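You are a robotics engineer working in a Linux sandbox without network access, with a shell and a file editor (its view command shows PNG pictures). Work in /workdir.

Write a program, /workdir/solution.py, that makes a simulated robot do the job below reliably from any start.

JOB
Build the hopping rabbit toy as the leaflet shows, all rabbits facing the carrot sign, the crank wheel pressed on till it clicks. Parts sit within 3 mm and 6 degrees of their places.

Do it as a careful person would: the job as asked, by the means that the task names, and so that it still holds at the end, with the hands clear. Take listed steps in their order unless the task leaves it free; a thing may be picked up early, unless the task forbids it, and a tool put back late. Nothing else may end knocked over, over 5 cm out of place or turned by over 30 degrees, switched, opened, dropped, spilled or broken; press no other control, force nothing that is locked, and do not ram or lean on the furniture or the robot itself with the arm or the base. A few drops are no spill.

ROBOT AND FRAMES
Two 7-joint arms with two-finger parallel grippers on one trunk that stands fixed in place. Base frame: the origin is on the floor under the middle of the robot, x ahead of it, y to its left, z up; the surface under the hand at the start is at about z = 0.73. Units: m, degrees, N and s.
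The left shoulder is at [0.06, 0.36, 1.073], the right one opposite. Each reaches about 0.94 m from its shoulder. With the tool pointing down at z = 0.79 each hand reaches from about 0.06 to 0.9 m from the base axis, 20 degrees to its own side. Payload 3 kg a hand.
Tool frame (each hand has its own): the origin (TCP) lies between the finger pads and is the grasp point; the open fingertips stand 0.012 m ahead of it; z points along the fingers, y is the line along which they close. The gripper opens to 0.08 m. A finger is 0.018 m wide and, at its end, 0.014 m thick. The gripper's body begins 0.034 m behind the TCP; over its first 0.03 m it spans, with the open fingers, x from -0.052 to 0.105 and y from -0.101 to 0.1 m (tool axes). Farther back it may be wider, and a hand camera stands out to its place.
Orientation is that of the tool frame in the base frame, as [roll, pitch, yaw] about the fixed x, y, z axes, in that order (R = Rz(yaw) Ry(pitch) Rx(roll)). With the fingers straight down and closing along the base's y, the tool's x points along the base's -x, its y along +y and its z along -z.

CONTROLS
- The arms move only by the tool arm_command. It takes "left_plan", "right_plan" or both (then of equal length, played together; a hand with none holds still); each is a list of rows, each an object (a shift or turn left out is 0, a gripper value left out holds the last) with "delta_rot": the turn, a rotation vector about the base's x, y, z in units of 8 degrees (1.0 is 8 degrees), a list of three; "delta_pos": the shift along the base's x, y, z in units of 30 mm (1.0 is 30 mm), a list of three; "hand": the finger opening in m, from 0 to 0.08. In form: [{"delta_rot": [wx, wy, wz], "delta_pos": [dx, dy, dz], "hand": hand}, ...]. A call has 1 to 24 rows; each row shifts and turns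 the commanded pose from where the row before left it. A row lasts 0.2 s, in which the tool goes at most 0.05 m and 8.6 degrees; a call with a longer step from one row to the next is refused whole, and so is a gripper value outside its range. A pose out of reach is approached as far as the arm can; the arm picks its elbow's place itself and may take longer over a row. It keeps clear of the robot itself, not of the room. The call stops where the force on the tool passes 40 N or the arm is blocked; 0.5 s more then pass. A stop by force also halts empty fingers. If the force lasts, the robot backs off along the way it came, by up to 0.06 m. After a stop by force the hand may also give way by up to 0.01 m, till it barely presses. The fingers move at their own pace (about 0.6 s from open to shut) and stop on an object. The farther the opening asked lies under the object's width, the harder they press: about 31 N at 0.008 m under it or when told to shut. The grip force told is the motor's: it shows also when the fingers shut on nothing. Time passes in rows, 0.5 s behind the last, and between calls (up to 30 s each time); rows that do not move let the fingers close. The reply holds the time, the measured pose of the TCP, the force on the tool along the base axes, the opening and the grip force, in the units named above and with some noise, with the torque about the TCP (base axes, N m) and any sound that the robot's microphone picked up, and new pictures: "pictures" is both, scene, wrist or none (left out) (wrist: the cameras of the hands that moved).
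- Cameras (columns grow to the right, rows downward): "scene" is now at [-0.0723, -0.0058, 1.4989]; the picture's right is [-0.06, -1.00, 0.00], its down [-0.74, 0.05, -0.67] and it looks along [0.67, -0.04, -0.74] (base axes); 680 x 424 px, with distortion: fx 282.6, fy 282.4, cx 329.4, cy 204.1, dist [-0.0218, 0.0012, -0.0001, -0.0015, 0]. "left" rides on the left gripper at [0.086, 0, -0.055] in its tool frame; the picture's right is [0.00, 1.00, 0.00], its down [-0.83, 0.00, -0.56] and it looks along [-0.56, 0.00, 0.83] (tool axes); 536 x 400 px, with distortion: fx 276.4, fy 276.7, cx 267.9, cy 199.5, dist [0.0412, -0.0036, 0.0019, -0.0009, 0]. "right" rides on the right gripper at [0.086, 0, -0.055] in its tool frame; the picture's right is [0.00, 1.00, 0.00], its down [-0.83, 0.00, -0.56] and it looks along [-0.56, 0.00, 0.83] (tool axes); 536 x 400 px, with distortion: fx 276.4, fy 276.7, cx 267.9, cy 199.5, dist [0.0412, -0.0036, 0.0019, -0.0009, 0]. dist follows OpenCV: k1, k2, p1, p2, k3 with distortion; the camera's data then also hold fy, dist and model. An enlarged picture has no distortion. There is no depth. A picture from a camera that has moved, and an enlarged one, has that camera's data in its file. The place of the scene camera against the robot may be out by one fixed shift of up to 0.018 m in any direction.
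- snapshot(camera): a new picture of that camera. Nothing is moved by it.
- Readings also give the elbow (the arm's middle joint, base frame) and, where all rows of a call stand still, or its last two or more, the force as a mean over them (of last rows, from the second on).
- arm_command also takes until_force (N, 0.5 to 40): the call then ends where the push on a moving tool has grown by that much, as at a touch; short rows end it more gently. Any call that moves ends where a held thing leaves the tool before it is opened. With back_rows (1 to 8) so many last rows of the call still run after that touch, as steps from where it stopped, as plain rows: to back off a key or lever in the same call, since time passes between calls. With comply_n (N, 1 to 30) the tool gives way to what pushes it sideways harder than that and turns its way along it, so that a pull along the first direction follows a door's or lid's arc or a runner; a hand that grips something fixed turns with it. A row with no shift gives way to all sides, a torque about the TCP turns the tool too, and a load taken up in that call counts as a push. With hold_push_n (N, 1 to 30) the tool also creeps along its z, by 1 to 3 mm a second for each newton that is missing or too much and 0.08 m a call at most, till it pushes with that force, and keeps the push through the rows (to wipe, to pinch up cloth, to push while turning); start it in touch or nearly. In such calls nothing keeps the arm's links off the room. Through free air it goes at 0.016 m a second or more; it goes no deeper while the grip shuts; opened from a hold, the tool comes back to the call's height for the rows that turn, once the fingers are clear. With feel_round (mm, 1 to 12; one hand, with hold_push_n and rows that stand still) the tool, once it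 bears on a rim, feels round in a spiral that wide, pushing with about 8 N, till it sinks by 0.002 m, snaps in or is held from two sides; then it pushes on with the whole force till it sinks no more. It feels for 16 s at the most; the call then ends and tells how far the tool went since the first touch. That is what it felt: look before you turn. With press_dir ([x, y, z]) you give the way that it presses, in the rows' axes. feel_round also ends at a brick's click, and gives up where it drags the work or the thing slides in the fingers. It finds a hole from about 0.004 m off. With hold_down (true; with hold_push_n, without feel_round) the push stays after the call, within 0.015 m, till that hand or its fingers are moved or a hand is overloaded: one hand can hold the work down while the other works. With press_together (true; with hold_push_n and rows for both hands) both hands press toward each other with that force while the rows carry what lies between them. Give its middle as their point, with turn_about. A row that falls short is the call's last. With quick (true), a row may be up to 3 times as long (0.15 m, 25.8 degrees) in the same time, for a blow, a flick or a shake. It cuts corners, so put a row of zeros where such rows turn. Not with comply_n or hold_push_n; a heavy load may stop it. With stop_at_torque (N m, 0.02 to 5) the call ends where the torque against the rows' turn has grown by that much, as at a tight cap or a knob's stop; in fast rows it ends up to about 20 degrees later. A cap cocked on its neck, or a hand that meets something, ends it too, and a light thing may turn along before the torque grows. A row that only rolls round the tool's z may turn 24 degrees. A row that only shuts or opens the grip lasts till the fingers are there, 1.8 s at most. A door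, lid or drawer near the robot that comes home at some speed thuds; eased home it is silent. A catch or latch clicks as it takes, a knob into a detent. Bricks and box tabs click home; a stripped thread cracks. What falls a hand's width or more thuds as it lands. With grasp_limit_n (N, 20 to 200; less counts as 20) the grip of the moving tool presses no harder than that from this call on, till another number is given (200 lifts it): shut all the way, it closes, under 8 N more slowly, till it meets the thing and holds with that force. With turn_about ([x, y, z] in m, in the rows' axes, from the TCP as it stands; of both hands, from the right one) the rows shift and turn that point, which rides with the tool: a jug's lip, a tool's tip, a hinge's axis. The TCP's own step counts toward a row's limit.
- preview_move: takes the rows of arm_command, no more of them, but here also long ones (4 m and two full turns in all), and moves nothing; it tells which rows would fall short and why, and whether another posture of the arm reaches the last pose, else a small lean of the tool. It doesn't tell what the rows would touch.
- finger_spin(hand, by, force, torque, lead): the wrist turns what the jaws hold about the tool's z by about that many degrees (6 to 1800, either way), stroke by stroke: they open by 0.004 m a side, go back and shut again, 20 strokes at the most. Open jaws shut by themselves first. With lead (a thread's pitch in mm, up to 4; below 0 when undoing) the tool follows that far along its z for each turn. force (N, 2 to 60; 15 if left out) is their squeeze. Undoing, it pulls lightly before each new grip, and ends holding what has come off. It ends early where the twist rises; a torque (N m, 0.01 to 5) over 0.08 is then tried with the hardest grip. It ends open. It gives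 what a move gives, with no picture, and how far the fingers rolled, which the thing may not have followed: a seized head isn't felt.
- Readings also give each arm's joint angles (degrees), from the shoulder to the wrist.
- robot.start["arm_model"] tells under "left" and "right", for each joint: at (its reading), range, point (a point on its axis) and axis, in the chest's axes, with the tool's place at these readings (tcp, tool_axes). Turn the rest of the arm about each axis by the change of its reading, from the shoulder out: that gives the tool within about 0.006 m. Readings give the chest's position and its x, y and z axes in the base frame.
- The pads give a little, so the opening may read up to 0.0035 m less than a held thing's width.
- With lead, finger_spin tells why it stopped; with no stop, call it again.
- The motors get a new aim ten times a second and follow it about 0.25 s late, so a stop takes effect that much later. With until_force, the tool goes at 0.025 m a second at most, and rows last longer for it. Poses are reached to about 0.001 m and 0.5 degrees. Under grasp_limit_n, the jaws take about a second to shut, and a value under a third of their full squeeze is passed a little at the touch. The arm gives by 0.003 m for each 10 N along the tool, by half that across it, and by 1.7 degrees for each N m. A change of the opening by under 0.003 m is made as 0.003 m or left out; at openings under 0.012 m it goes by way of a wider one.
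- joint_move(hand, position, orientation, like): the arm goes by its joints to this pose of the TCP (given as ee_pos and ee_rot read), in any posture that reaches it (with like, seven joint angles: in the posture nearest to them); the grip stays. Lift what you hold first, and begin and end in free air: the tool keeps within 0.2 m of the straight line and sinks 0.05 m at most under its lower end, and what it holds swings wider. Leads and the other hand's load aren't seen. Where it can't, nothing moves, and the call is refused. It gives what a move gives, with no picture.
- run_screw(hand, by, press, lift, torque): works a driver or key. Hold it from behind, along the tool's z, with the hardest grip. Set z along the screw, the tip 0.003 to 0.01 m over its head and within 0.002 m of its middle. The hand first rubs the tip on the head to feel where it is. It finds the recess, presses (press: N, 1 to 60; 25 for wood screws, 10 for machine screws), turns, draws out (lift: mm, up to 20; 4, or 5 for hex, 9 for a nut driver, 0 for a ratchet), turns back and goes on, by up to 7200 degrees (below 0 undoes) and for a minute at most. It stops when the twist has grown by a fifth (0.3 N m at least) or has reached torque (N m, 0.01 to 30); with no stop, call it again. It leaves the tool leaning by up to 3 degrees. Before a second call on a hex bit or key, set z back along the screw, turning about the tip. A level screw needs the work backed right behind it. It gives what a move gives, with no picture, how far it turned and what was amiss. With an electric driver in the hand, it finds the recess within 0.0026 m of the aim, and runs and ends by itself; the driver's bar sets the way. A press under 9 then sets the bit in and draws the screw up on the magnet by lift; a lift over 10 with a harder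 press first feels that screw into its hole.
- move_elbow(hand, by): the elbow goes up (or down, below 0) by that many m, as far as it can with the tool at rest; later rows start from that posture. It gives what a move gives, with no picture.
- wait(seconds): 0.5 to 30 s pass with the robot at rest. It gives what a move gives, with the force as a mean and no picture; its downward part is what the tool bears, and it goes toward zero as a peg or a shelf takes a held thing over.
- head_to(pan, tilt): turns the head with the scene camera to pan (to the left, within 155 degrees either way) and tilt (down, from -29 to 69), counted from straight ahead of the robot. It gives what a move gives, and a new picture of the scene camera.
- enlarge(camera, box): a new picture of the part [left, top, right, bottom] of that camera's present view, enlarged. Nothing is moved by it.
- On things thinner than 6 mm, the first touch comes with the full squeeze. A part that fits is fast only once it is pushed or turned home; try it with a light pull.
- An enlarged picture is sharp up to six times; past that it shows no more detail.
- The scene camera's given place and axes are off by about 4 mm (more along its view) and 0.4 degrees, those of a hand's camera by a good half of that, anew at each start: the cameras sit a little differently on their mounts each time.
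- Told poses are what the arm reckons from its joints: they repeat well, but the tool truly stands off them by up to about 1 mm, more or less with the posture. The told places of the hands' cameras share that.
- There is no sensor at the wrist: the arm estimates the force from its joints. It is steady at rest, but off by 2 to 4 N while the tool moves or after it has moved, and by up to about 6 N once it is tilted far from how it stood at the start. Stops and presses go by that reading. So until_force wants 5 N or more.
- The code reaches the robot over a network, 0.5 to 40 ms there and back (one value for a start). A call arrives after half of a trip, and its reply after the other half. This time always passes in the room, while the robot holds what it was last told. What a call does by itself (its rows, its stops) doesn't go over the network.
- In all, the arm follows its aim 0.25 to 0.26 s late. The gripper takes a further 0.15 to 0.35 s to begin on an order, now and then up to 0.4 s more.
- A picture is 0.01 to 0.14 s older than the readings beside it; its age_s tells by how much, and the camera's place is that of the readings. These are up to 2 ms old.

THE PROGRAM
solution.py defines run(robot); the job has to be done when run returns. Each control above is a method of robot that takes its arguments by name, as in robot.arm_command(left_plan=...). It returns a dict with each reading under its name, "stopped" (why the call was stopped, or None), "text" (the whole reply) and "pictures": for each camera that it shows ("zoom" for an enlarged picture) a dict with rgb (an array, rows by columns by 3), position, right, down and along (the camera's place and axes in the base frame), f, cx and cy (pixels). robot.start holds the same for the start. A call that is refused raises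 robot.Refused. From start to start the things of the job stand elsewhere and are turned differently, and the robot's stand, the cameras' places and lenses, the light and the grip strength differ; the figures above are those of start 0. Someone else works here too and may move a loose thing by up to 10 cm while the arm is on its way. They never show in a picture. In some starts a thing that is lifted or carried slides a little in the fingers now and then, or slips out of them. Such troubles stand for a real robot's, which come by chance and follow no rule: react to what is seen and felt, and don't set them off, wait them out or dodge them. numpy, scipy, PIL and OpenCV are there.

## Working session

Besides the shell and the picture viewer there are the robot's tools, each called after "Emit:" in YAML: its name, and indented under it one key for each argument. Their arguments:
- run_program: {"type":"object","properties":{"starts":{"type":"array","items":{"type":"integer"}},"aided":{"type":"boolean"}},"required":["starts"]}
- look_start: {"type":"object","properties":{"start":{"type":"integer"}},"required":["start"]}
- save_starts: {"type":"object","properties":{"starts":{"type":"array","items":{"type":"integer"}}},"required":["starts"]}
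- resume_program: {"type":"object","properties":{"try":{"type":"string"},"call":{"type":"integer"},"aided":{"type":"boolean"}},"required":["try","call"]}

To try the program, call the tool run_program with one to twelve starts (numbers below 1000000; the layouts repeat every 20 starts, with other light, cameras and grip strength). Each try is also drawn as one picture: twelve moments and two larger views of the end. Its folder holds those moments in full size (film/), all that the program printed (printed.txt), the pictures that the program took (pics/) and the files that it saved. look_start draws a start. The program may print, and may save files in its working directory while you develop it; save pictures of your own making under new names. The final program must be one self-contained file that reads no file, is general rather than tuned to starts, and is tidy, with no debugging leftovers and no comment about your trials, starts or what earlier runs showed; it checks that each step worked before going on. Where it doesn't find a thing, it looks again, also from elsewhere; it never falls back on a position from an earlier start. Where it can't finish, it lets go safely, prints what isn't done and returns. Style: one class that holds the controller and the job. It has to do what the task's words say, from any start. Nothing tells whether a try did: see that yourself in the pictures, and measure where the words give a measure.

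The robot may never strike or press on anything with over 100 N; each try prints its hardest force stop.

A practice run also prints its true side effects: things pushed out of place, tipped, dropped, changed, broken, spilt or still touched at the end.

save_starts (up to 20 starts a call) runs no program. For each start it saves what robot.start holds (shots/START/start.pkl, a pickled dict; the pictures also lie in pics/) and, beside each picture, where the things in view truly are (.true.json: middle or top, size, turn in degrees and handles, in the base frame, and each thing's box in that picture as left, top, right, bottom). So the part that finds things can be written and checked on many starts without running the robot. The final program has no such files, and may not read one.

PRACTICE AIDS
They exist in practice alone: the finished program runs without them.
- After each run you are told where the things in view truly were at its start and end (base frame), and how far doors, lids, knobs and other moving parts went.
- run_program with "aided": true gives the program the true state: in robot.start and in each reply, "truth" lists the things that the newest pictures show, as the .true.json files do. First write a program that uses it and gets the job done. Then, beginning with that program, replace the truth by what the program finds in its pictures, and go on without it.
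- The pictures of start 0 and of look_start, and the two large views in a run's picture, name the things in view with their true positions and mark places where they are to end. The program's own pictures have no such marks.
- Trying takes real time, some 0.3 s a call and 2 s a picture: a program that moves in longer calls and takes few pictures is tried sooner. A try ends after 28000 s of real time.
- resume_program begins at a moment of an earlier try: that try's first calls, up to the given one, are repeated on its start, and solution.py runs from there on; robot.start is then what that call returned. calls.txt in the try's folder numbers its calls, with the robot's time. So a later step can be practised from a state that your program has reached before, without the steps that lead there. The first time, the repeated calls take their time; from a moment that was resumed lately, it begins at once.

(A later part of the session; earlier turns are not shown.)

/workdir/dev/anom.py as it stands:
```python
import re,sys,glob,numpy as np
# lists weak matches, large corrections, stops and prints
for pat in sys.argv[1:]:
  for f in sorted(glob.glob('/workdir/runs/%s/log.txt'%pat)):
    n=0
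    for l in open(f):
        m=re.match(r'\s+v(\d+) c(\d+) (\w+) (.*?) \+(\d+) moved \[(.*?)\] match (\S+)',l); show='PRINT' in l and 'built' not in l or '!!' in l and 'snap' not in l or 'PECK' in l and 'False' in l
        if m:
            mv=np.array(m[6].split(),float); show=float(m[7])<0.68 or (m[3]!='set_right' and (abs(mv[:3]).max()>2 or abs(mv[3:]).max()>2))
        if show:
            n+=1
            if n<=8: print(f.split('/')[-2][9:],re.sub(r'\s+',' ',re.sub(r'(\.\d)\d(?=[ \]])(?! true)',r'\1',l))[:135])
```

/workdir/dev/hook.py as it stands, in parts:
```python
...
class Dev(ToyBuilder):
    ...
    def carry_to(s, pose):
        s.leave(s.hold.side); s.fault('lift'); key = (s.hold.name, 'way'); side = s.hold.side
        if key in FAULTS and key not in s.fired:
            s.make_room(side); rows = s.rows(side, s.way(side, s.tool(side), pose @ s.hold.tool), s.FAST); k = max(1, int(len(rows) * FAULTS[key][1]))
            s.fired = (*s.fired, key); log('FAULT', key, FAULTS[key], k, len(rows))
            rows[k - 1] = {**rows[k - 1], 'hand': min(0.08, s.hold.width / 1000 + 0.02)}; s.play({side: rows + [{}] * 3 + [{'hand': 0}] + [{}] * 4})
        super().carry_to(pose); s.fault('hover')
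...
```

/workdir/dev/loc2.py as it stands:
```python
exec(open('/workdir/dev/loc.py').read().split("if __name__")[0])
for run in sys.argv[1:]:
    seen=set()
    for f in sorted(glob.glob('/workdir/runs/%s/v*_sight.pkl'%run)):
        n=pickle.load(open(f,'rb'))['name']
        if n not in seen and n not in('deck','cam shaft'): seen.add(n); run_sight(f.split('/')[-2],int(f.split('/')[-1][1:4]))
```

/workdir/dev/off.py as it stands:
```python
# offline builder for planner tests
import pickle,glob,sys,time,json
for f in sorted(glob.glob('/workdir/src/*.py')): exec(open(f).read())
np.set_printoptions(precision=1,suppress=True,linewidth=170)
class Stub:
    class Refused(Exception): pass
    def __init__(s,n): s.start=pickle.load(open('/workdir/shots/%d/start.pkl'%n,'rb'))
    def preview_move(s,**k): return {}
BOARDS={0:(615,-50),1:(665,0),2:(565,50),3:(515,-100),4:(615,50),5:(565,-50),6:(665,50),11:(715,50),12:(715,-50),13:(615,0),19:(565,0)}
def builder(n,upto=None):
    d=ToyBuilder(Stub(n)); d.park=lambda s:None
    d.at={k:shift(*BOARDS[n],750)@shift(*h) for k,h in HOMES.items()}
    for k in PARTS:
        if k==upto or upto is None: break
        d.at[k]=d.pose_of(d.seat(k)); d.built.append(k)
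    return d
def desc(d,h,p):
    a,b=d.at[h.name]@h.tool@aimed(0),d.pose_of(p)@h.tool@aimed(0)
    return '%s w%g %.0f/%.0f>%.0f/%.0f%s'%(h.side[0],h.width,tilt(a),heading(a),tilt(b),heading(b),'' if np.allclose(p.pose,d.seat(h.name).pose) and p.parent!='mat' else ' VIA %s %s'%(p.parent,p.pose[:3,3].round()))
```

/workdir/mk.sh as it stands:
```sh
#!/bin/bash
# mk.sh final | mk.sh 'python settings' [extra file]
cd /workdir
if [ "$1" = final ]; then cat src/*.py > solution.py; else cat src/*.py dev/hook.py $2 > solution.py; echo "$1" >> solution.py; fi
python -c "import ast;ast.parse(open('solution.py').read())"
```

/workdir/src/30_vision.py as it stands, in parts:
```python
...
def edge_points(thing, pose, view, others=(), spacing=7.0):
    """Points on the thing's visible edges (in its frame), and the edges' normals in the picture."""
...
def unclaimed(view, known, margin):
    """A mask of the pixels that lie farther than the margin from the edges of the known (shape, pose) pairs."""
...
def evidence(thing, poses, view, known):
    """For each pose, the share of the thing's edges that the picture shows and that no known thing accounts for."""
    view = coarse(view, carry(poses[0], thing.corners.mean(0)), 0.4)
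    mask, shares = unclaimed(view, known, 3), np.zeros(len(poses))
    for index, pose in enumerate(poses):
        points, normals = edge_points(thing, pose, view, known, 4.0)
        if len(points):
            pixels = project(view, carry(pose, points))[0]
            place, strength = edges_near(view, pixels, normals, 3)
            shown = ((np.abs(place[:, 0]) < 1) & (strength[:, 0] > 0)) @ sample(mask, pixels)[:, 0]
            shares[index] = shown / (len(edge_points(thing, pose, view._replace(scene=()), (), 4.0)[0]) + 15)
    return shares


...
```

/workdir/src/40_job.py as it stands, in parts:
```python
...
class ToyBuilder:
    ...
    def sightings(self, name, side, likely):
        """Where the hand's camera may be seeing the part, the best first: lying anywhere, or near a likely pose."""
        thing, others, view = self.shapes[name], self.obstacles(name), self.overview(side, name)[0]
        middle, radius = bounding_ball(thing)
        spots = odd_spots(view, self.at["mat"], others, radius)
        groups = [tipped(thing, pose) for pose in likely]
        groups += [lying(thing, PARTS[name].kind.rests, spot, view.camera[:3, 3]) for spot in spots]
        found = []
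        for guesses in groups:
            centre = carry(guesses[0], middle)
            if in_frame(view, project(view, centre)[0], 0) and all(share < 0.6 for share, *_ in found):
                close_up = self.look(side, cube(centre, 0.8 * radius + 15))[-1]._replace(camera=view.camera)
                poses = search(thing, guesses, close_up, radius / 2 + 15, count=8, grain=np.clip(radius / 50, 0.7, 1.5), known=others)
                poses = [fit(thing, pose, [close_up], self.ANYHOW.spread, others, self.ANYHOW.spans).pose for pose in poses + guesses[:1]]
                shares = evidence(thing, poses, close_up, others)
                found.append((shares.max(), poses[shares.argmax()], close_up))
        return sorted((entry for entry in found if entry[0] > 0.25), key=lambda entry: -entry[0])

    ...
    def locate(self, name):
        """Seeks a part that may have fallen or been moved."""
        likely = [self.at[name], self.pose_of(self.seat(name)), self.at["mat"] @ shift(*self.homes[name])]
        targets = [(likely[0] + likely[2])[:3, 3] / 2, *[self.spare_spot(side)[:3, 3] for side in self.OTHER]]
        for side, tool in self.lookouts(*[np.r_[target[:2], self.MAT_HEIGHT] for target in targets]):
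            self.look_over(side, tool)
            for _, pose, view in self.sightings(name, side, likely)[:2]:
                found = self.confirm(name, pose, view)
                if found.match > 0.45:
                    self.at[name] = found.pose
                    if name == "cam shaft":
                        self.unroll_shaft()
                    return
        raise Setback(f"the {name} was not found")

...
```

View /workdir/pics/t.png

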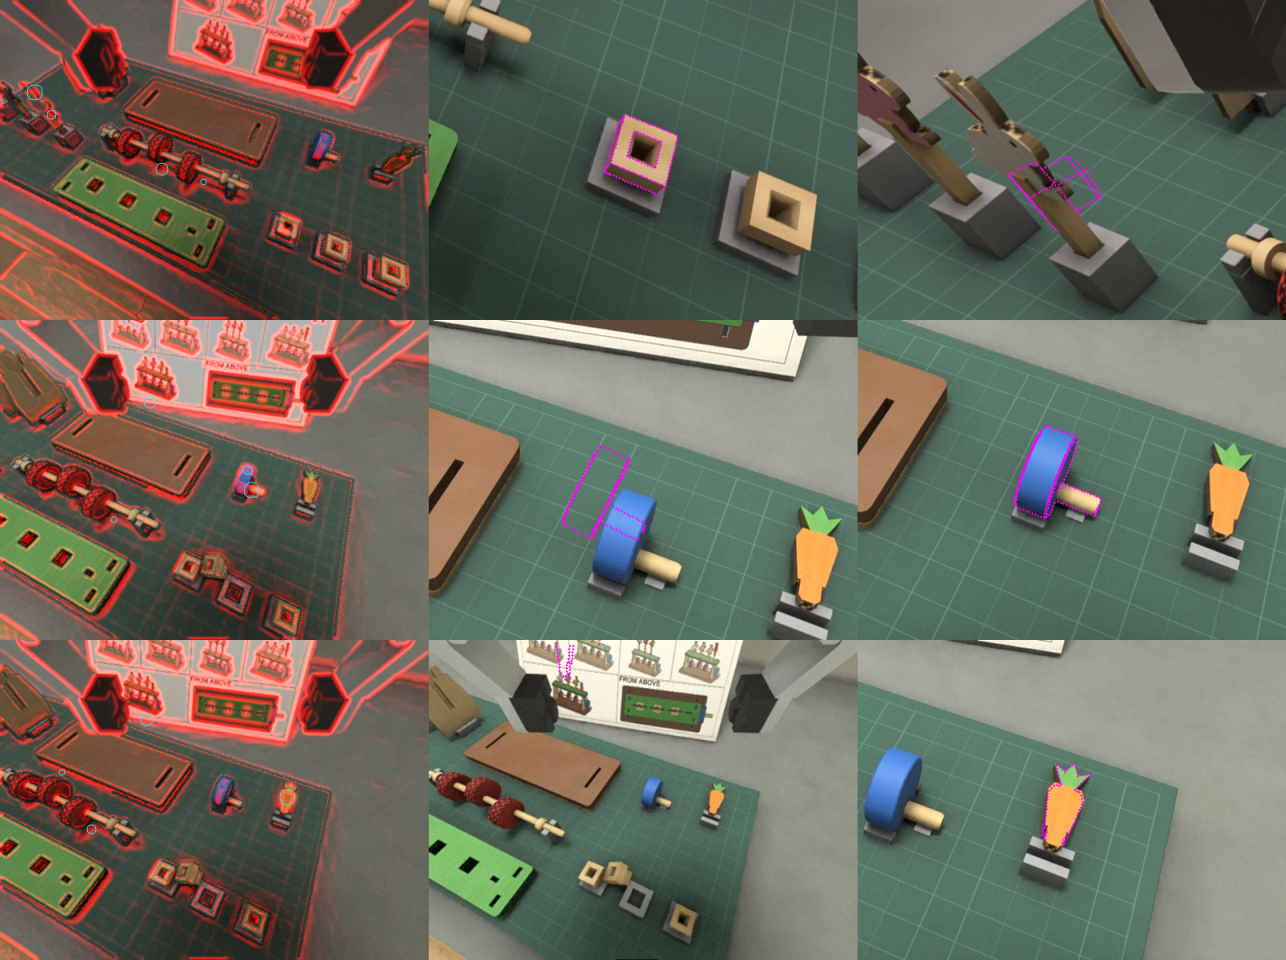

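```bash
cd /workdir && python - <<'E'
p='src/30_vision.py'; s=open(p).read()
s=s.replace('''    mask, shares = unclaimed(view, known, 3), np.zeros(len(poses))
''','''    view = view._replace(image=cv2.medianBlur(view.image, 5))
    mask, shares = unclaimed(view, known, 3), np.zeros(len(poses))
''')
s=s.replace('''            shares[index] = shown / (len(edge_points(thing, pose, view._replace(scene=()), (), 4.0)[0]) + 15)
''','''            whole = len(edge_points(thing, pose, view._replace(scene=()), (), 4.0)[0])
            shares[index] = shown / (0.7 * len(points) + 0.3 * whole + 15)
''')
open(p,'w').write(s)
p='src/40_job.py'; s=open(p).read()
s=s.replace("self.sightings(name, side, likely)[:2]","self.sightings(name, side, likely)[:3]").replace("all(share < 0.6 ","all(share < 0.55 ").replace("if found.match > 0.45:","if found.match > 0.4:")
open(p,'w').write(s)
E
(python dev/loc2.py 040_start0 036_start12 > /tmp/a.txt &  python dev/loc2.py 040_start2 040_start4 > /tmp/b.txt; wait); cat /tmp/a.txt /tmp/b.txt | sed 's/  */ /g; s/\. / /g; s/\.\]/]/g; s/0.._start//' | cut -c1-75; ./mk.sh "" && python dev/smoke.py 3 q | tail -2
```

```text
0 9 pink rabbit 1.9s 0.57 [ 0 1 -2]
0 84 middle guide 15.1s 0.45 [-2 4 1] 0.40 [-2 2 4] 0.40 [-2 3 2] 0.36 [268
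0 96 carrot sign 13.7s 0.46 [ 3 -1 -11] 0.40 [ 94 323 -18] 0.34 [-27 199 18
0 109 crank wheel 18.6s 0.59 [15 25 1] 0.54 [-5 -1 3] 0.53 [-2 -1 -1] 0.34 
0 122 right wall 11.2s 0.58 [-3 -0 0] 0.27 [ 37 -86 2]
12 54 crank wheel 2.3s 0.58 [-1 -0 1]
12 123 carrot sign 9.2s 0.68 [-0 0 2] 0.45 [-22 -24 26] 0.44 [-22 -23 27] 0
2 9 white rabbit 33.1s 0.50 [ 0 1 -1] 0.50 [ 0 1 -0] 0.45 [-131 -208 -49] 0
2 80 left guide 15.6s 0.42 [-0 1 2] 0.38 [ 27 416 -3] 0.34 [ 64 506 -0] 0.2
2 107 carrot sign 9.3s 0.70 [-1 -1 3]
2 178 crank wheel 14.1s 0.71 [ 3 -2 10] 0.25 [-1 -6 12]
2 190 right wall 10.4s 0.56 [-1 0 1]
4 9 pink rabbit 2.6s 0.56 [ 1 1 -1]
4 83 middle guide 7.6s 0.80 [-2 -1 2]
4 95 carrot sign 10.9s 0.70 [-2 1 0]
4 167 crank wheel 13.0s 0.70 [ 2 -4 9] 0.40 [27 -0 11]
4 179 right wall 6.6s 0.58 [-0 -0 0]
The toy is built.
built 13 calls 378 clock 363.50000000000006
```

Emit:
run_program:
  starts: [43,52,51,22,41,44,45,46]
  aided: true

```text
start 43: the program ran to its end; ended at 461 s after 409 calls; force stops 0; side effects: none; picture: runs/041_start43/film.png
truly, at the start (base frame, m): end wall middle [0.585, 0.09, 0.804], turned -90.0 degrees; end wall middle [0.585, 0.145, 0.804], turned -90.0 degrees; cam shaft middle [0.47, -0.107, 0.779], turned -146.0 degrees; grass deck middle [0.393, -0.1, 0.765], turned -90.0 degrees; guide block middle [0.445, -0.285, 0.763], turned -90.0 degrees; white hopping rabbit middle [0.445, 0.07, 0.807], turned -90.0 degrees; guide block middle [0.445, -0.34, 0.763], turned -90.0 degrees; pink hopping rabbit middle [0.445, 0.142, 0.807], turned -90.0 degrees; guide block middle [0.445, -0.395, 0.763], turned -90.0 degrees; yellow hopping rabbit middle [0.445, 0.214, 0.807], turned -90.0 degrees; carrot sign middle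 [0.585, -0.39, 0.787], turned -90.0 degrees; crank wheel middle [0.585, -0.309, 0.772], turned 163.0 degrees; toy plinth middle [0.575, -0.1, 0.759], turned -90.0 degrees; cam toy board middle [0.515, -0.1, 0.757], turned -90.0 degrees; cam toy leaflet middle [0.817, -0.119, 0.863], turned -96.0 degrees
truly, at the end (base frame, m): end wall middle [0.575, -0.2, 0.811], turned -90.0 degrees; end wall middle [0.576, 0.0, 0.811], turned -90.0 degrees; cam shaft middle [0.576, -0.106, 0.804], turned 4.0 degrees; grass deck middle [0.576, -0.1, 0.855], turned -90.0 degrees; guide block middle [0.576, -0.034, 0.859], turned -91.0 degrees; white hopping rabbit middle [0.576, -0.033, 0.875], turned -91.0 degrees; guide block middle [0.576, -0.088, 0.859], turned -90.0 degrees; pink hopping rabbit middle [0.575, -0.087, 0.885], turned -90.0 degrees; guide block middle [0.575, -0.142, 0.859], turned -90.0 degrees; yellow hopping rabbit middle [0.576, -0.142, 0.886], turned -90.0 degrees; carrot sign middle [0.575, -0.182, 0.884], turned -91.0 degrees; crank wheel middle [0.576, -0.231, 0.806], turned 2.0 degrees
The toy is built.
built 13 calls 409 clock 461.1

start 52: the program ran to its end; ended at 487 s after 440 calls; force stops 0; side effects: none; picture: runs/041_start52/film.png
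truly, at the start (base frame, m): end wall middle [0.785, 0.14, 0.804], turned -90.0 degrees; end wall middle [0.785, 0.195, 0.804], turned -90.0 degrees; cam shaft middle [0.67, -0.057, 0.779], turned -146.0 degrees; grass deck middle [0.593, -0.05, 0.765], turned -90.0 degrees; guide block middle [0.645, -0.235, 0.763], turned -90.0 degrees; white hopping rabbit middle [0.645, 0.12, 0.807], turned -90.0 degrees; guide block middle [0.645, -0.29, 0.763], turned -90.0 degrees; pink hopping rabbit middle [0.645, 0.192, 0.807], turned -90.0 degrees; guide block middle [0.645, -0.345, 0.763], turned -90.0 degrees; yellow hopping rabbit middle [0.645, 0.264, 0.807], turned -90.0 degrees; carrot sign middle [0.785, -0.34, 0.787], turned -90.0 degrees; crank wheel middle [0.785, -0.26, 0.772], turned 163.0 degrees; cam toy board middle [0.715, -0.05, 0.757], turned -90.0 degrees; toy plinth middle [0.775, -0.05, 0.759], turned -90.0 degrees
truly, at the end (base frame, m): end wall middle [0.775, -0.15, 0.811], turned -90.0 degrees; end wall middle [0.776, 0.05, 0.811], turned -90.0 degrees; cam shaft middle [0.776, -0.056, 0.804], turned 175.0 degrees; grass deck middle [0.776, -0.05, 0.855], turned -90.0 degrees; guide block middle [0.776, 0.016, 0.859], turned -90.0 degrees; white hopping rabbit middle [0.777, 0.016, 0.875], turned -90.0 degrees; guide block middle [0.776, -0.038, 0.859], turned -90.0 degrees; pink hopping rabbit middle [0.775, -0.038, 0.885], turned -90.0 degrees; guide block middle [0.776, -0.092, 0.859], turned -90.0 degrees; yellow hopping rabbit middle [0.777, -0.092, 0.885], turned -90.0 degrees; carrot sign middle [0.776, -0.132, 0.884], turned -90.0 degrees; crank wheel middle [0.776, -0.18, 0.806], turned 0.0 degrees
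the left wall has slid in the fingers; trying agai
The toy is built.
built 13 calls 440 clock 487.3

start 51: the program ran to its end; ended at 468 s after 416 calls; force stops 0; side effects: none; picture: runs/041_start51/film.png
truly, at the start (base frame, m): end wall middle [0.785, 0.24, 0.804], turned -90.0 degrees; end wall middle [0.785, 0.295, 0.804], turned -90.0 degrees; cam shaft middle [0.67, 0.043, 0.779], turned -146.0 degrees; grass deck middle [0.593, 0.05, 0.765], turned -90.0 degrees; guide block middle [0.645, -0.135, 0.763], turned -90.0 degrees; white hopping rabbit middle [0.645, 0.22, 0.807], turned -90.0 degrees; guide block middle [0.645, -0.19, 0.763], turned -90.0 degrees; pink hopping rabbit middle [0.645, 0.292, 0.807], turned -90.0 degrees; guide block middle [0.645, -0.245, 0.763], turned -90.0 degrees; yellow hopping rabbit middle [0.645, 0.364, 0.807], turned -90.0 degrees; carrot sign middle [0.785, -0.24, 0.787], turned -90.0 degrees; crank wheel middle [0.785, -0.16, 0.772], turned 163.0 degrees; cam toy board middle [0.715, 0.05, 0.757], turned -90.0 degrees; toy plinth middle [0.775, 0.05, 0.759], turned -90.0 degrees
truly, at the end (base frame, m): end wall middle [0.775, -0.05, 0.811], turned -90.0 degrees; end wall middle [0.775, 0.15, 0.811], turned -90.0 degrees; cam shaft middle [0.775, 0.043, 0.804], turned 2.0 degrees; grass deck middle [0.776, 0.049, 0.855], turned -90.0 degrees; guide block middle [0.776, 0.116, 0.859], turned -90.0 degrees; white hopping rabbit middle [0.776, 0.116, 0.875], turned -90.0 degrees; guide block middle [0.776, 0.062, 0.859], turned -90.0 degrees; pink hopping rabbit middle [0.775, 0.062, 0.886], turned -90.0 degrees; guide block middle [0.776, 0.007, 0.859], turned -90.0 degrees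; yellow hopping rabbit middle [0.776, 0.007, 0.885], turned -90.0 degrees; carrot sign middle [0.776, -0.033, 0.884], turned -90.0 degrees; crank wheel middle [0.776, -0.082, 0.806], turned -180.0 degrees
The toy is built.
built 13 calls 416 clock 468.0

start 22: the program ran to its end; ended at 472 s after 404 calls; force stops 0; side effects: none; picture: runs/041_start22/film.png
truly, at the start (base frame, m): end wall middle [0.635, 0.24, 0.804], turned -90.0 degrees; end wall middle [0.635, 0.295, 0.804], turned -90.0 degrees; cam shaft middle [0.52, 0.043, 0.779], turned -146.0 degrees; grass deck middle [0.443, 0.05, 0.765], turned -90.0 degrees; guide block middle [0.495, -0.135, 0.763], turned -90.0 degrees; white hopping rabbit middle [0.495, 0.22, 0.807], turned -90.0 degrees; guide block middle [0.495, -0.19, 0.763], turned -90.0 degrees; pink hopping rabbit middle [0.495, 0.292, 0.807], turned -90.0 degrees; guide block middle [0.495, -0.245, 0.763], turned -90.0 degrees; yellow hopping rabbit middle [0.495, 0.364, 0.807], turned -90.0 degrees; carrot sign middle [0.635, -0.24, 0.787], turned -90.0 degrees; crank wheel middle [0.635, -0.16, 0.772], turned 163.0 degrees; toy plinth middle [0.625, 0.05, 0.759], turned -90.0 degrees; cam toy board middle [0.565, 0.05, 0.757], turned -90.0 degrees; cam toy leaflet middle [0.898, 0.011, 0.863], turned -91.0 degrees
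truly, at the end (base frame, m): end wall middle [0.625, -0.05, 0.811], turned -90.0 degrees; end wall middle [0.625, 0.15, 0.811], turned -90.0 degrees; cam shaft middle [0.626, 0.043, 0.804], turned 146.0 degrees; grass deck middle [0.626, 0.05, 0.855], turned -90.0 degrees; guide block middle [0.626, 0.116, 0.859], turned -91.0 degrees; white hopping rabbit middle [0.626, 0.116, 0.875], turned -90.0 degrees; guide block middle [0.625, 0.062, 0.859], turned -90.0 degrees; pink hopping rabbit middle [0.625, 0.062, 0.885], turned -90.0 degrees; guide block middle [0.626, 0.008, 0.859], turned -90.0 degrees; yellow hopping rabbit middle [0.626, 0.008, 0.885], turned -90.0 degrees; carrot sign middle [0.625, -0.032, 0.884], turned -90.0 degrees; crank wheel middle [0.626, -0.081, 0.806], turned -180.0 degrees
The toy is built.
built 13 calls 404 clock 472.1

start 41: the program ran to its end; ended at 474 s after 433 calls; force stops 0; side effects: none; picture: runs/041_start41/film.png
truly, at the start (base frame, m): end wall middle [0.735, 0.19, 0.804], turned -90.0 degrees; end wall middle [0.735, 0.245, 0.804], turned -90.0 degrees; cam shaft middle [0.62, -0.007, 0.779], turned -146.0 degrees; grass deck middle [0.543, 0.0, 0.765], turned -90.0 degrees; guide block middle [0.595, -0.185, 0.763], turned -90.0 degrees; white hopping rabbit middle [0.595, 0.171, 0.807], turned -90.0 degrees; guide block middle [0.595, -0.24, 0.763], turned -90.0 degrees; pink hopping rabbit middle [0.595, 0.243, 0.807], turned -90.0 degrees; guide block middle [0.595, -0.295, 0.763], turned -90.0 degrees; yellow hopping rabbit middle [0.595, 0.315, 0.807], turned -90.0 degrees; carrot sign middle [0.735, -0.29, 0.787], turned -90.0 degrees; crank wheel middle [0.735, -0.209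, 0.772], turned 163.0 degrees; cam toy board middle [0.665, 0.0, 0.757], turned -90.0 degrees; toy plinth middle [0.725, 0.0, 0.759], turned -90.0 degrees
truly, at the end (base frame, m): end wall middle [0.725, -0.1, 0.811], turned -90.0 degrees; end wall middle [0.725, 0.1, 0.811], turned -90.0 degrees; cam shaft middle [0.725, -0.006, 0.804], turned 167.0 degrees; grass deck middle [0.726, 0.0, 0.855], turned -90.0 degrees; guide block middle [0.726, 0.066, 0.859], turned -90.0 degrees; white hopping rabbit middle [0.727, 0.067, 0.875], turned -90.0 degrees; guide block middle [0.726, 0.012, 0.859], turned -90.0 degrees; pink hopping rabbit middle [0.726, 0.012, 0.886], turned -90.0 degrees; guide block middle [0.726, -0.042, 0.859], turned -90.0 degrees; yellow hopping rabbit middle [0.726, -0.041, 0.885], turned -90.0 degrees; carrot sign middle [0.726, -0.082, 0.884], turned -90.0 degrees; crank wheel middle [0.725, -0.131, 0.806], turned 0.0 degrees
The toy is built.
built 13 calls 433 clock 473.7

start 44: the program ran to its end; ended at 528 s after 460 calls; force stops 0; side effects: none; picture: runs/041_start44/film.png
truly, at the start (base frame, m): end wall middle [0.685, 0.24, 0.804], turned -90.0 degrees; end wall middle [0.685, 0.295, 0.804], turned -90.0 degrees; cam shaft middle [0.57, 0.043, 0.779], turned -146.0 degrees; grass deck middle [0.493, 0.05, 0.765], turned -90.0 degrees; guide block middle [0.545, -0.135, 0.763], turned -90.0 degrees; white hopping rabbit middle [0.545, 0.22, 0.807], turned -90.0 degrees; guide block middle [0.545, -0.19, 0.763], turned -90.0 degrees; pink hopping rabbit middle [0.545, 0.292, 0.807], turned -90.0 degrees; guide block middle [0.545, -0.245, 0.763], turned -90.0 degrees; yellow hopping rabbit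 middle [0.545, 0.364, 0.807], turned -90.0 degrees; carrot sign middle [0.685, -0.24, 0.787], turned -90.0 degrees; crank wheel middle [0.685, -0.16, 0.772], turned 163.0 degrees; cam toy board middle [0.615, 0.05, 0.757], turned -90.0 degrees; toy plinth middle [0.675, 0.05, 0.759], turned -90.0 degrees
truly, at the end (base frame, m): end wall middle [0.675, -0.05, 0.811], turned -90.0 degrees; end wall middle [0.675, 0.15, 0.811], turned -90.0 degrees; cam shaft middle [0.675, 0.044, 0.804], turned 178.0 degrees; grass deck middle [0.676, 0.05, 0.855], turned -90.0 degrees; guide block middle [0.676, 0.116, 0.859], turned -90.0 degrees; white hopping rabbit middle [0.676, 0.116, 0.875], turned -90.0 degrees; guide block middle [0.676, 0.062, 0.859], turned -90.0 degrees; pink hopping rabbit middle [0.675, 0.062, 0.886], turned -90.0 degrees; guide block middle [0.676, 0.008, 0.859], turned -90.0 degrees; yellow hopping rabbit middle [0.676, 0.008, 0.885], turned -90.0 degrees; carrot sign middle [0.676, -0.032, 0.884], turned -90.0 degrees; crank wheel middle [0.675, -0.081, 0.806], turned 0.0 degrees
The toy is built.
built 13 calls 460 clock 527.6

start 45: the program ran to its end; ended at 486 s after 404 calls; force stops 0; side effects: none; picture: runs/041_start45/film.png
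truly, at the start (base frame, m): end wall middle [0.635, 0.14, 0.804], turned -90.0 degrees; end wall middle [0.635, 0.195, 0.804], turned -90.0 degrees; cam shaft middle [0.52, -0.057, 0.779], turned -146.0 degrees; grass deck middle [0.443, -0.05, 0.765], turned -90.0 degrees; guide block middle [0.495, -0.235, 0.763], turned -90.0 degrees; white hopping rabbit middle [0.495, 0.12, 0.807], turned -90.0 degrees; guide block middle [0.495, -0.29, 0.763], turned -90.0 degrees; pink hopping rabbit middle [0.495, 0.192, 0.807], turned -90.0 degrees; guide block middle [0.495, -0.345, 0.763], turned -90.0 degrees; yellow hopping rabbit middle [0.495, 0.264, 0.807], turned -90.0 degrees; carrot sign middle [0.635, -0.34, 0.787], turned -90.0 degrees; crank wheel middle [0.635, -0.26, 0.772], turned 163.0 degrees; toy plinth middle [0.625, -0.05, 0.759], turned -90.0 degrees; cam toy board middle [0.565, -0.05, 0.757], turned -90.0 degrees; cam toy leaflet middle [0.885, 0.055, 0.863], turned -95.0 degrees
truly, at the end (base frame, m): end wall middle [0.625, -0.15, 0.811], turned -90.0 degrees; end wall middle [0.625, 0.05, 0.811], turned -90.0 degrees; cam shaft middle [0.625, -0.057, 0.804], turned 178.0 degrees; grass deck middle [0.626, -0.05, 0.855], turned -90.0 degrees; guide block middle [0.626, 0.016, 0.859], turned -90.0 degrees; white hopping rabbit middle [0.627, 0.016, 0.875], turned -90.0 degrees; guide block middle [0.626, -0.038, 0.859], turned -90.0 degrees; pink hopping rabbit middle [0.625, -0.038, 0.886], turned -90.0 degrees; guide block middle [0.626, -0.092, 0.859], turned -90.0 degrees; yellow hopping rabbit middle [0.627, -0.091, 0.885], turned -90.0 degrees; carrot sign middle [0.626, -0.132, 0.884], turned -90.0 degrees; crank wheel middle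 [0.625, -0.181, 0.806], turned 0.0 degrees
The toy is built.
built 13 calls 404 clock 486.0

start 46: the program ran to its end; ended at 455 s after 402 calls; force stops 0; side effects: none; picture: runs/041_start46/film.png
truly, at the start (base frame, m): end wall middle [0.735, 0.24, 0.804], turned -90.0 degrees; end wall middle [0.735, 0.295, 0.804], turned -90.0 degrees; cam shaft middle [0.62, 0.043, 0.779], turned -146.0 degrees; grass deck middle [0.543, 0.05, 0.765], turned -90.0 degrees; guide block middle [0.595, -0.135, 0.763], turned -90.0 degrees; white hopping rabbit middle [0.595, 0.221, 0.807], turned -90.0 degrees; guide block middle [0.595, -0.19, 0.763], turned -90.0 degrees; pink hopping rabbit middle [0.595, 0.293, 0.807], turned -90.0 degrees; guide block middle [0.595, -0.245, 0.763], turned -90.0 degrees; yellow hopping rabbit middle [0.595, 0.365, 0.807], turned -90.0 degrees; carrot sign middle [0.735, -0.24, 0.787], turned -90.0 degrees; crank wheel middle [0.735, -0.159, 0.772], turned 163.0 degrees; cam toy board middle [0.665, 0.05, 0.757], turned -90.0 degrees; toy plinth middle [0.725, 0.05, 0.759], turned -90.0 degrees
truly, at the end (base frame, m): end wall middle [0.725, -0.049, 0.811], turned -90.0 degrees; end wall middle [0.725, 0.151, 0.811], turned -90.0 degrees; cam shaft middle [0.726, 0.045, 0.804], turned 7.0 degrees; grass deck middle [0.726, 0.05, 0.855], turned -90.0 degrees; guide block middle [0.726, 0.117, 0.859], turned -90.0 degrees; white hopping rabbit middle [0.727, 0.117, 0.875], turned -90.0 degrees; guide block middle [0.726, 0.063, 0.859], turned -90.0 degrees; pink hopping rabbit middle [0.725, 0.063, 0.885], turned -90.0 degrees; guide block middle [0.726, 0.009, 0.859], turned -90.0 degrees;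 yellow hopping rabbit middle [0.726, 0.009, 0.886], turned -90.0 degrees; carrot sign middle [0.726, -0.032, 0.884], turned -90.0 degrees; crank wheel middle [0.726, -0.08, 0.806], turned 0.0 degrees
The toy is built.
built 13 calls 402 clock 455.1
```

```bash
cd /workdir && cp -r src old/src_041 && python dev/anom.py '041*' | cut -c1-120 | grep -v 'PECK' | head -40; for n in runs/041*; do echo $n $(grep -c 'PECK.*False' $n/log.txt) $(grep 'PECK.*False' $n/log.txt | awk '{print $2 $3}' | uniq -c | tr -s ' \n' ' ') U $(grep -c UNWIND $n/log.txt) $(grep 'crank roll' $n/log.txt | cut -c1-16); done
```

```text
22  v036 c121 measure_held crank wheel +0 moved [ 0.0 -0.0 -0.0 0.0 0.0 -0.0] match 0.67 true [0.3 0.9 0.2] 
22  v038 c140 check crank wheel +0 moved [-1.1 0.8 0.1 -0.0 3.0 0.0] match 0.90 true [ 0.2 -0. 0.2] 
22  v057 c215 measure_held middle guide +0 moved [-0.6 -0.0 -3.1 0.0 0.4 -0.1] match 0.71 true [-0.3 -0.6 0.4] 
22  v076 c286 check yellow rabbit +0 moved [ 0.2 0.0 -3.2 0.2 0.4 -0.0] match 0.80 true [-0. 1.6 1. ] 
22  v086 c322 check pink rabbit +0 moved [-0.3 0.0 -2.2 0.3 -0.6 0.4] match 0.73 true [0.6 1. 1.1] 
22  v090 c337 measure_held white rabbit +0 moved [ 0.1 2.3 1.9 0.4 -0.0 -0.0] match 0.88 true [0.4 0.8 0.9] 
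22  v096 c355 check white rabbit +0 moved [-0.5 -0.1 -2.4 0.1 0.4 0.4] match 0.70 true [-0.3 1.2 1.6] 
22  v112 c403 check crank wheel +0 moved [ 1.1 0.6 -0.6 0.1 2.6 0.2] match 0.87 true [-0.7 -1.1 -0.5] 
41  v049 c193 measure_held deck +0 moved [ 0.0 1.0 -3.0 3.7 0.0 0.0] match 0.89 true [ 0.3 0.7 -0. ] 
41  v084 c315 check yellow rabbit +0 moved [ 0.0 -0.1 -2.7 0.7 1.0 -0.0] match 0.88 true [-0.7 0. 1. ] 
41  v094 c349 check pink rabbit +0 moved [-0.2 -0.0 -2.5 0.3 -0.2 0.1 ] match 0.84 true [0.1 1. 0.2] 
41  v104 c382 check white rabbit +0 moved [-0.0 -0.1 -2.3 0.1 0.3 -0.1] match 0.82 true [ 0.6 -0.2 0.9] 
41  v120 c432 check crank wheel +0 moved [-0.1 -0.1 0.1 -0.2 -2.4 -0.2] match 0.84 true [-0.7 -0. -0.4] 
43  v092 c327 check pink rabbit +0 moved [ 0.1 0.3 -2.6 0.1 -0.7 0.1] match 0.82 true [0.7 0.9 0.7] 
44  v036 c126 fit_crank right wall +0 moved [ 0.8 0.5 2.4 -0.6 -0.0 -0.1] match 0.90 true [0.5 1. 0.8] 
44  v063 c233 measure_held left guide +0 moved [ 0.7 -0.0 -1.4 0.0 0.3 -0.0] match 0.67 true [-1.4 1.1 0.5] 
44  v075 c280 measure_held right guide +0 moved [ 0.2 -0.0 -3.0 0.0 0.7 0.0] match 0.77 true [-0.4 1.1 0.2] 
44  v088 c326 check yellow rabbit +0 moved [-0.0 0.2 -3.5 -0.2 0.6 0.2] match 0.78 true [-0.6 1.6 0.5] 
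45  v096 c356 check white rabbit +0 moved [-0.2 -0.2 -2.3 0.2 0.2 0.1] match 0.80 true [-0.7 1.4 1.9] 
45  v099 c369 measure_place deck +3 moved [-0.6 -2.0 -0.9 0.1 -0.1 0.0] match 0.92 true [-0.3 -0.6 -0. ] 
46  v086 c317 check pink rabbit +0 moved [-0.1 0.0 -2.2 0.1 -0.5 -0.0] match 0.85 true [0.6 0.5 0.7] 
51  v042 c159 check crank wheel +0 moved [-0.2 0.8 0.1 -0.0 6.0 -0.1] match 0.89 true [-0.3 0.1 -0.4] 
51  v080 c297 check yellow rabbit +0 moved [ 0.1 0.2 -2.4 0.0 0.1 0.0] match 0.84 true [0.6 1.3 0.9] 
51  v116 c415 check crank wheel +0 moved [ 0.5 -0.2 0.3 -0.0 4.4 0.0] match 0.91 true [-0.2 0.5 -0.9] 
52  v029 c98 measure_held left wall +0 moved [-12.5 0.0 -6.6 -0. 9.0 -0.1 ] match 0.94 true [-3.6 0.1 0.1] 
52 PRINT the left wall has slid in the fingers; trying again 
52  v098 c359 check pink rabbit +0 moved [-0.5 -0.0 -2.2 -0.0 -0.0 -0.2] match 0.81 true [0.6 1.1 1.5] 
runs/041_start22 0 U 0 crank roll 2.603
runs/041_start41 2 2 leftwall U 0 crank roll -2.43
runs/041_start43 2 2 deckFalse U 0 crank roll -0.18
runs/041_start44 5 4 deckFalse 1 carrotsign U 0 crank roll -1.51
runs/041_start45 0 U 0 crank roll -1.82
runs/041_start46 0 U 0 crank roll -1.49
runs/041_start51 1 1 leftwall U 0 crank roll 4.401
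runs/041_start52 0 U 0 crank roll -1.45
```

```bash
cd /workdir
python - <<'E'
p='dev/hook.py'; s=open(p).read()
s=s.replace("k = max(1, int(len(rows) * FAULTS[key][1]))","c = np.cumsum([np.linalg.norm(r['delta_pos']) for r in rows]); k = max(1, int(np.searchsorted(c, c[-1] * FAULTS[key][1])))")
open(p,'w').write(s)
E
cat > dev/x60.py <<'E'
def FAULTS(rng):
    pick=[WHICH[i] for i in rng.choice(len(WHICH),COUNT,replace=False)]
    return {(n,'way'):('drop',float(rng.uniform(0.0,1.0))) for n in pick}
E
./mk.sh "STOP='yellow rabbit'; WHICH=['right wall','left wall','cam shaft','crank wheel','deck','left guide','middle guide','right guide']; COUNT=4" dev/x60.py; python -c "
import ast;ast.parse(open('solution.py').read())"
```

```text
(no output)
```

Emit:
run_program:
  starts: [0,1,2,4,5,13]
  aided: true

```text
start 0: the program ran to its end; ended at 511 s after 423 calls; force stops 0; side effects: none; picture: runs/042_start0/film.png
truly, at the start (base frame, m): end wall middle [0.685, 0.14, 0.804], turned -90.0 degrees; end wall middle [0.685, 0.195, 0.804], turned -90.0 degrees; cam shaft middle [0.57, -0.057, 0.779], turned -146.0 degrees; grass deck middle [0.493, -0.05, 0.765], turned -90.0 degrees; guide block middle [0.545, -0.235, 0.763], turned -90.0 degrees; white hopping rabbit middle [0.545, 0.12, 0.807], turned -90.0 degrees; guide block middle [0.545, -0.29, 0.763], turned -90.0 degrees; pink hopping rabbit middle [0.545, 0.192, 0.807], turned -90.0 degrees; guide block middle [0.545, -0.345, 0.763], turned -90.0 degrees; yellow hopping rabbit middle [0.545, 0.264, 0.807], turned -90.0 degrees; carrot sign middle [0.685, -0.34, 0.787], turned -90.0 degrees; crank wheel middle [0.685, -0.259, 0.772], turned 163.0 degrees; toy plinth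 middle [0.675, -0.05, 0.759], turned -90.0 degrees; cam toy board middle [0.615, -0.05, 0.757], turned -90.0 degrees; cam toy leaflet middle [0.932, -0.078, 0.863], turned -78.0 degrees
truly, at the end (base frame, m): end wall middle [0.675, -0.15, 0.811], turned -90.0 degrees; end wall middle [0.675, 0.05, 0.811], turned -90.0 degrees; cam shaft middle [0.676, -0.056, 0.804], turned 8.0 degrees; grass deck middle [0.676, -0.05, 0.855], turned -90.0 degrees; guide block middle [0.676, 0.017, 0.859], turned -90.0 degrees; white hopping rabbit middle [0.545, 0.121, 0.807], turned -90.0 degrees; guide block middle [0.676, -0.037, 0.859], turned -90.0 degrees; pink hopping rabbit middle [0.545, 0.193, 0.807], turned -90.0 degrees; guide block middle [0.675, -0.092, 0.859], turned -90.0 degrees; yellow hopping rabbit middle [0.545, 0.265, 0.807], turned -90.0 degrees; carrot sign middle [0.685, -0.34, 0.787], turned -90.0 degrees; crank wheel middle [0.676, -0.18, 0.806], turned 180.0 degrees; toy plinth middle [0.675, -0.05, 0.759], turned -90.0 degrees; cam toy board middle [0.615, -0.05, 0.757], turned -90.0 degrees; cam toy leaflet middle [0.932, -0.078, 0.863], turned -78.0 degrees
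the left wall slipped out of the fingers; trying a
the cam shaft slipped out of the fingers; trying a
the crank wheel slipped out of the fingers; trying
the right guide slipped out of the fingers; trying
built 9 calls 423 clock 510.9

start 1: the program ran to its end; ended at 705 s after 500 calls; force stops 0; side effects: none; picture: runs/042_start1/film.png
truly, at the start (base frame, m): end wall middle [0.735, 0.19, 0.804], turned -90.0 degrees; end wall middle [0.735, 0.245, 0.804], turned -90.0 degrees; cam shaft middle [0.62, -0.007, 0.779], turned -146.0 degrees; grass deck middle [0.543, 0.0, 0.765], turned -90.0 degrees; guide block middle [0.595, -0.185, 0.763], turned -90.0 degrees; white hopping rabbit middle [0.595, 0.171, 0.807], turned -90.0 degrees; guide block middle [0.595, -0.24, 0.763], turned -90.0 degrees; pink hopping rabbit middle [0.595, 0.243, 0.807], turned -90.0 degrees; guide block middle [0.595, -0.295, 0.763], turned -90.0 degrees; yellow hopping rabbit middle [0.595, 0.315, 0.807], turned -90.0 degrees; carrot sign middle [0.735, -0.29, 0.787], turned -90.0 degrees; crank wheel middle [0.735, -0.209, 0.772], turned 163.0 degrees; cam toy board middle [0.665, 0.0, 0.757], turned -90.0 degrees; toy plinth middle [0.725, 0.0, 0.759], turned -90.0 degrees
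truly, at the end (base frame, m): end wall middle [0.725, 0.1, 0.811], turned -90.0 degrees; end wall middle [0.725, -0.1, 0.811], turned -90.0 degrees; cam shaft middle [0.725, -0.006, 0.804], turned 128.0 degrees; grass deck middle [0.725, 0.0, 0.855], turned -90.0 degrees; guide block middle [0.726, 0.066, 0.859], turned -90.0 degrees; white hopping rabbit middle [0.595, 0.17, 0.807], turned -90.0 degrees; guide block middle [0.726, 0.012, 0.859], turned -90.0 degrees; pink hopping rabbit middle [0.595, 0.242, 0.807], turned -90.0 degrees; guide block middle [0.726, -0.042, 0.859], turned -90.0 degrees; yellow hopping rabbit middle [0.595, 0.314, 0.807], turned -90.0 degrees; carrot sign middle [0.734, -0.29, 0.787], turned -90.0 degrees; crank wheel middle [0.725, -0.13, 0.806], turned 1.0 degrees; toy plinth middle [0.725, 0.0, 0.759], turned -90.0 degrees; cam toy board middle [0.665, 0.0, 0.757], turned -90.0 degrees; cam toy leaflet middle [0.973, 0.02, 0.863], turned -89.0 degrees
the right wall slipped out of the fingers; trying 
the right wall has slid in the fingers; trying aga
the left wall is not where it should be; trying ag
the left wall slipped out of the fingers; trying a
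the cam shaft slipped out of the fingers; trying a
the crank wheel slipped out of the fingers; trying
built 9 calls 500 clock 705.4

start 2: the program ran to its end; ended at 93 s after 65 calls; force stops 0; side effects: hop wall is still touched; picture: runs/042_start2/film.png
truly, at the start (base frame, m): end wall middle [0.635, 0.24, 0.804], turned -90.0 degrees; end wall middle [0.635, 0.295, 0.804], turned -90.0 degrees; cam shaft middle [0.52, 0.043, 0.779], turned -146.0 degrees; grass deck middle [0.443, 0.05, 0.765], turned -90.0 degrees; guide block middle [0.495, -0.135, 0.763], turned -90.0 degrees; white hopping rabbit middle [0.495, 0.22, 0.807], turned -90.0 degrees; guide block middle [0.495, -0.19, 0.763], turned -90.0 degrees; pink hopping rabbit middle [0.495, 0.292, 0.807], turned -90.0 degrees; guide block middle [0.495, -0.245, 0.763], turned -90.0 degrees; yellow hopping rabbit middle [0.495, 0.364, 0.807], turned -90.0 degrees; carrot sign middle [0.635, -0.24, 0.787], turned -90.0 degrees; crank wheel middle [0.635, -0.159, 0.772], turned 163.0 degrees; toy plinth middle [0.625, 0.05, 0.759], turned -90.0 degrees; cam toy board middle [0.565, 0.05, 0.757], turned -90.0 degrees
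truly, at the end (base frame, m): end wall middle [0.625, -0.05, 0.862], turned -90.0 degrees; end wall middle [0.635, 0.295, 0.804], turned -90.0 degrees; cam shaft middle [0.52, 0.043, 0.779], turned -146.0 degrees; grass deck middle [0.443, 0.05, 0.765], turned -90.0 degrees; guide block middle [0.495, -0.135, 0.763], turned -90.0 degrees; white hopping rabbit middle [0.495, 0.22, 0.807], turned -90.0 degrees; guide block middle [0.495, -0.19, 0.763], turned -90.0 degrees; pink hopping rabbit middle [0.495, 0.292, 0.807], turned -90.0 degrees; guide block middle [0.495, -0.245, 0.763], turned -90.0 degrees; yellow hopping rabbit middle [0.495, 0.364, 0.807], turned -90.0 degrees; carrot sign middle [0.635, -0.24, 0.787], turned -90.0 degrees; crank wheel middle [0.635, -0.159, 0.772], turned 163.0 degrees; toy plinth middle [0.625, 0.05, 0.759], turned -90.0 degrees; cam toy board middle [0.565, 0.05, 0.757], turned -90.0 degrees; cam toy leaflet middle [0.898, 0.012, 0.863], turned -91.0 degrees
the right wall slipped out of the fingers; trying 
the left arm falls short; trying again
the right arm falls short; trying again
the right wall could not be put in its place
the right arm falls short
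Not done: right wall, left wall, cam shaft, crank 
built 1 calls 65 clock 93.0

start 4: the program ran to its end; ended at 740 s after 452 calls; force stops 0; side effects: none; picture: runs/042_start4/film.png
truly, at the start (base frame, m): end wall middle [0.685, 0.24, 0.804], turned -90.0 degrees; end wall middle [0.685, 0.295, 0.804], turned -90.0 degrees; cam shaft middle [0.57, 0.043, 0.779], turned -146.0 degrees; grass deck middle [0.493, 0.05, 0.765], turned -90.0 degrees; guide block middle [0.545, -0.135, 0.763], turned -90.0 degrees; white hopping rabbit middle [0.545, 0.22, 0.807], turned -90.0 degrees; guide block middle [0.545, -0.19, 0.763], turned -90.0 degrees; pink hopping rabbit middle [0.545, 0.292, 0.807], turned -90.0 degrees; guide block middle [0.545, -0.245, 0.763], turned -90.0 degrees; yellow hopping rabbit middle [0.545, 0.364, 0.807], turned -90.0 degrees; carrot sign middle [0.685, -0.24, 0.787], turned -90.0 degrees; crank wheel middle [0.685, -0.159, 0.772], turned 163.0 degrees; toy plinth middle [0.675, 0.05, 0.759], turned -90.0 degrees; cam toy board middle [0.615, 0.05, 0.757], turned -90.0 degrees; cam toy leaflet middle [0.94, 0.03, 0.863], turned -95.0 degrees
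truly, at the end (base frame, m): end wall middle [0.675, -0.05, 0.811], turned -90.0 degrees; end wall middle [0.675, 0.15, 0.811], turned -90.0 degrees; cam shaft middle [0.675, 0.044, 0.804], turned 141.0 degrees; grass deck middle [0.676, 0.05, 0.855], turned -90.0 degrees; guide block middle [0.676, 0.116, 0.859], turned -90.0 degrees; white hopping rabbit middle [0.545, 0.22, 0.807], turned -90.0 degrees; guide block middle [0.602, -0.034, 0.761], turned -90.0 degrees; pink hopping rabbit middle [0.545, 0.292, 0.807], turned -90.0 degrees; guide block middle [0.545, -0.245, 0.763], turned -90.0 degrees; yellow hopping rabbit middle [0.545, 0.364, 0.807], turned -90.0 degrees; carrot sign middle [0.685, -0.24, 0.787], turned -90.0 degrees; crank wheel middle [0.675, -0.081, 0.806], turned 0.0 degrees
the left wall slipped out of the fingers; trying a
the crank wheel slipped out of the fingers; trying
the deck slipped out of the fingers; trying again
the middle guide slipped out of the fingers; tryin
no hand can take the middle guide from where it is
the middle guide could not be put in its place
Not done: middle guide, right guide, yellow rabbit
built 7 calls 452 clock 740.4

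start 5: the program ran to its end; ended at 512 s after 371 calls; force stops 0; side effects: none; picture: runs/042_start5/film.png
truly, at the start (base frame, m): end wall middle [0.635, 0.14, 0.804], turned -90.0 degrees; end wall middle [0.635, 0.195, 0.804], turned -90.0 degrees; cam shaft middle [0.52, -0.057, 0.779], turned -146.0 degrees; grass deck middle [0.443, -0.05, 0.765], turned -90.0 degrees; guide block middle [0.495, -0.235, 0.763], turned -90.0 degrees; white hopping rabbit middle [0.495, 0.12, 0.807], turned -90.0 degrees; guide block middle [0.495, -0.29, 0.763], turned -90.0 degrees; pink hopping rabbit middle [0.495, 0.192, 0.807], turned -90.0 degrees; guide block middle [0.495, -0.345, 0.763], turned -90.0 degrees; yellow hopping rabbit middle [0.495, 0.264, 0.807], turned -90.0 degrees; carrot sign middle [0.635, -0.34, 0.787], turned -90.0 degrees; crank wheel middle [0.635, -0.259, 0.772], turned 163.0 degrees; cam toy leaflet middle [0.885, 0.056, 0.863], turned -95.0 degrees; toy plinth middle [0.625, -0.05, 0.759], turned -90.0 degrees; cam toy board middle [0.565, -0.05, 0.757], turned -90.0 degrees
truly, at the end (base frame, m): end wall middle [0.626, -0.15, 0.811], turned -90.0 degrees; end wall middle [0.626, 0.051, 0.811], turned -90.0 degrees; cam shaft middle [0.626, -0.055, 0.804], turned 108.0 degrees; grass deck middle [0.626, -0.05, 0.855], turned -90.0 degrees; guide block middle [0.626, 0.016, 0.859], turned -90.0 degrees; white hopping rabbit middle [0.495, 0.12, 0.807], turned -90.0 degrees; guide block middle [0.626, -0.037, 0.859], turned -90.0 degrees; pink hopping rabbit middle [0.495, 0.192, 0.807], turned -90.0 degrees; guide block middle [0.626, -0.091, 0.859], turned -90.0 degrees; yellow hopping rabbit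 middle [0.495, 0.264, 0.807], turned -90.0 degrees; carrot sign middle [0.635, -0.34, 0.787], turned -90.0 degrees; crank wheel middle [0.626, -0.18, 0.806], turned 2.0 degrees; toy plinth middle [0.625, -0.05, 0.759], turned -90.0 degrees; cam toy board middle [0.565, -0.05, 0.757], turned -90.0 degrees; cam toy leaflet middle [0.885, 0.056, 0.863], turned -95.0 degrees
the right wall slipped out of the fingers; trying 
the left wall slipped out of the fingers; trying a
the cam shaft slipped out of the fingers; trying a
the left guide slipped out of the fingers; trying 
built 9 calls 371 clock 511.9

start 13: the program ran to its end; ended at 438 s after 266 calls; force stops 0; side effects: none; picture: runs/042_start13/film.png
truly, at the start (base frame, m): end wall middle [0.685, 0.19, 0.804], turned -90.0 degrees; end wall middle [0.685, 0.245, 0.804], turned -90.0 degrees; cam shaft middle [0.57, -0.007, 0.779], turned -146.0 degrees; grass deck middle [0.493, 0.0, 0.765], turned -90.0 degrees; guide block middle [0.545, -0.185, 0.763], turned -90.0 degrees; white hopping rabbit middle [0.545, 0.17, 0.807], turned -90.0 degrees; guide block middle [0.545, -0.24, 0.763], turned -90.0 degrees; pink hopping rabbit middle [0.545, 0.242, 0.807], turned -90.0 degrees; guide block middle [0.545, -0.295, 0.763], turned -90.0 degrees; yellow hopping rabbit middle [0.545, 0.314, 0.807], turned -90.0 degrees; carrot sign middle [0.685, -0.29, 0.787], turned -90.0 degrees; crank wheel middle [0.685, -0.209, 0.772], turned 163.0 degrees; toy plinth middle [0.675, 0.0, 0.759], turned -90.0 degrees; cam toy board middle [0.615, 0.0, 0.757], turned -90.0 degrees; cam toy leaflet middle [0.921, 0.001, 0.863], turned -88.0 degrees
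truly, at the end (base frame, m): end wall middle [0.678, -0.069, 0.77], turned -84.0 degrees; end wall middle [0.685, 0.245, 0.804], turned -90.0 degrees; cam shaft middle [0.57, -0.007, 0.779], turned -146.0 degrees; grass deck middle [0.493, 0.0, 0.765], turned -90.0 degrees; guide block middle [0.545, -0.185, 0.763], turned -90.0 degrees; white hopping rabbit middle [0.545, 0.17, 0.807], turned -90.0 degrees; guide block middle [0.545, -0.24, 0.763], turned -90.0 degrees; pink hopping rabbit middle [0.545, 0.242, 0.807], turned -90.0 degrees; guide block middle [0.545, -0.295, 0.763], turned -90.0 degrees; yellow hopping rabbit middle [0.545, 0.314, 0.807], turned -90.0 degrees; carrot sign middle [0.685, -0.29, 0.787], turned -90.0 degrees; crank wheel middle [0.685, -0.209, 0.772], turned 163.0 degrees
the right wall slipped out of the fingers; trying 
the right wall is not where it should be; trying a
the right wall could not be put in its place
Not done: right wall, left wall, cam shaft, crank 
built 1 calls 266 clock 437.6
```

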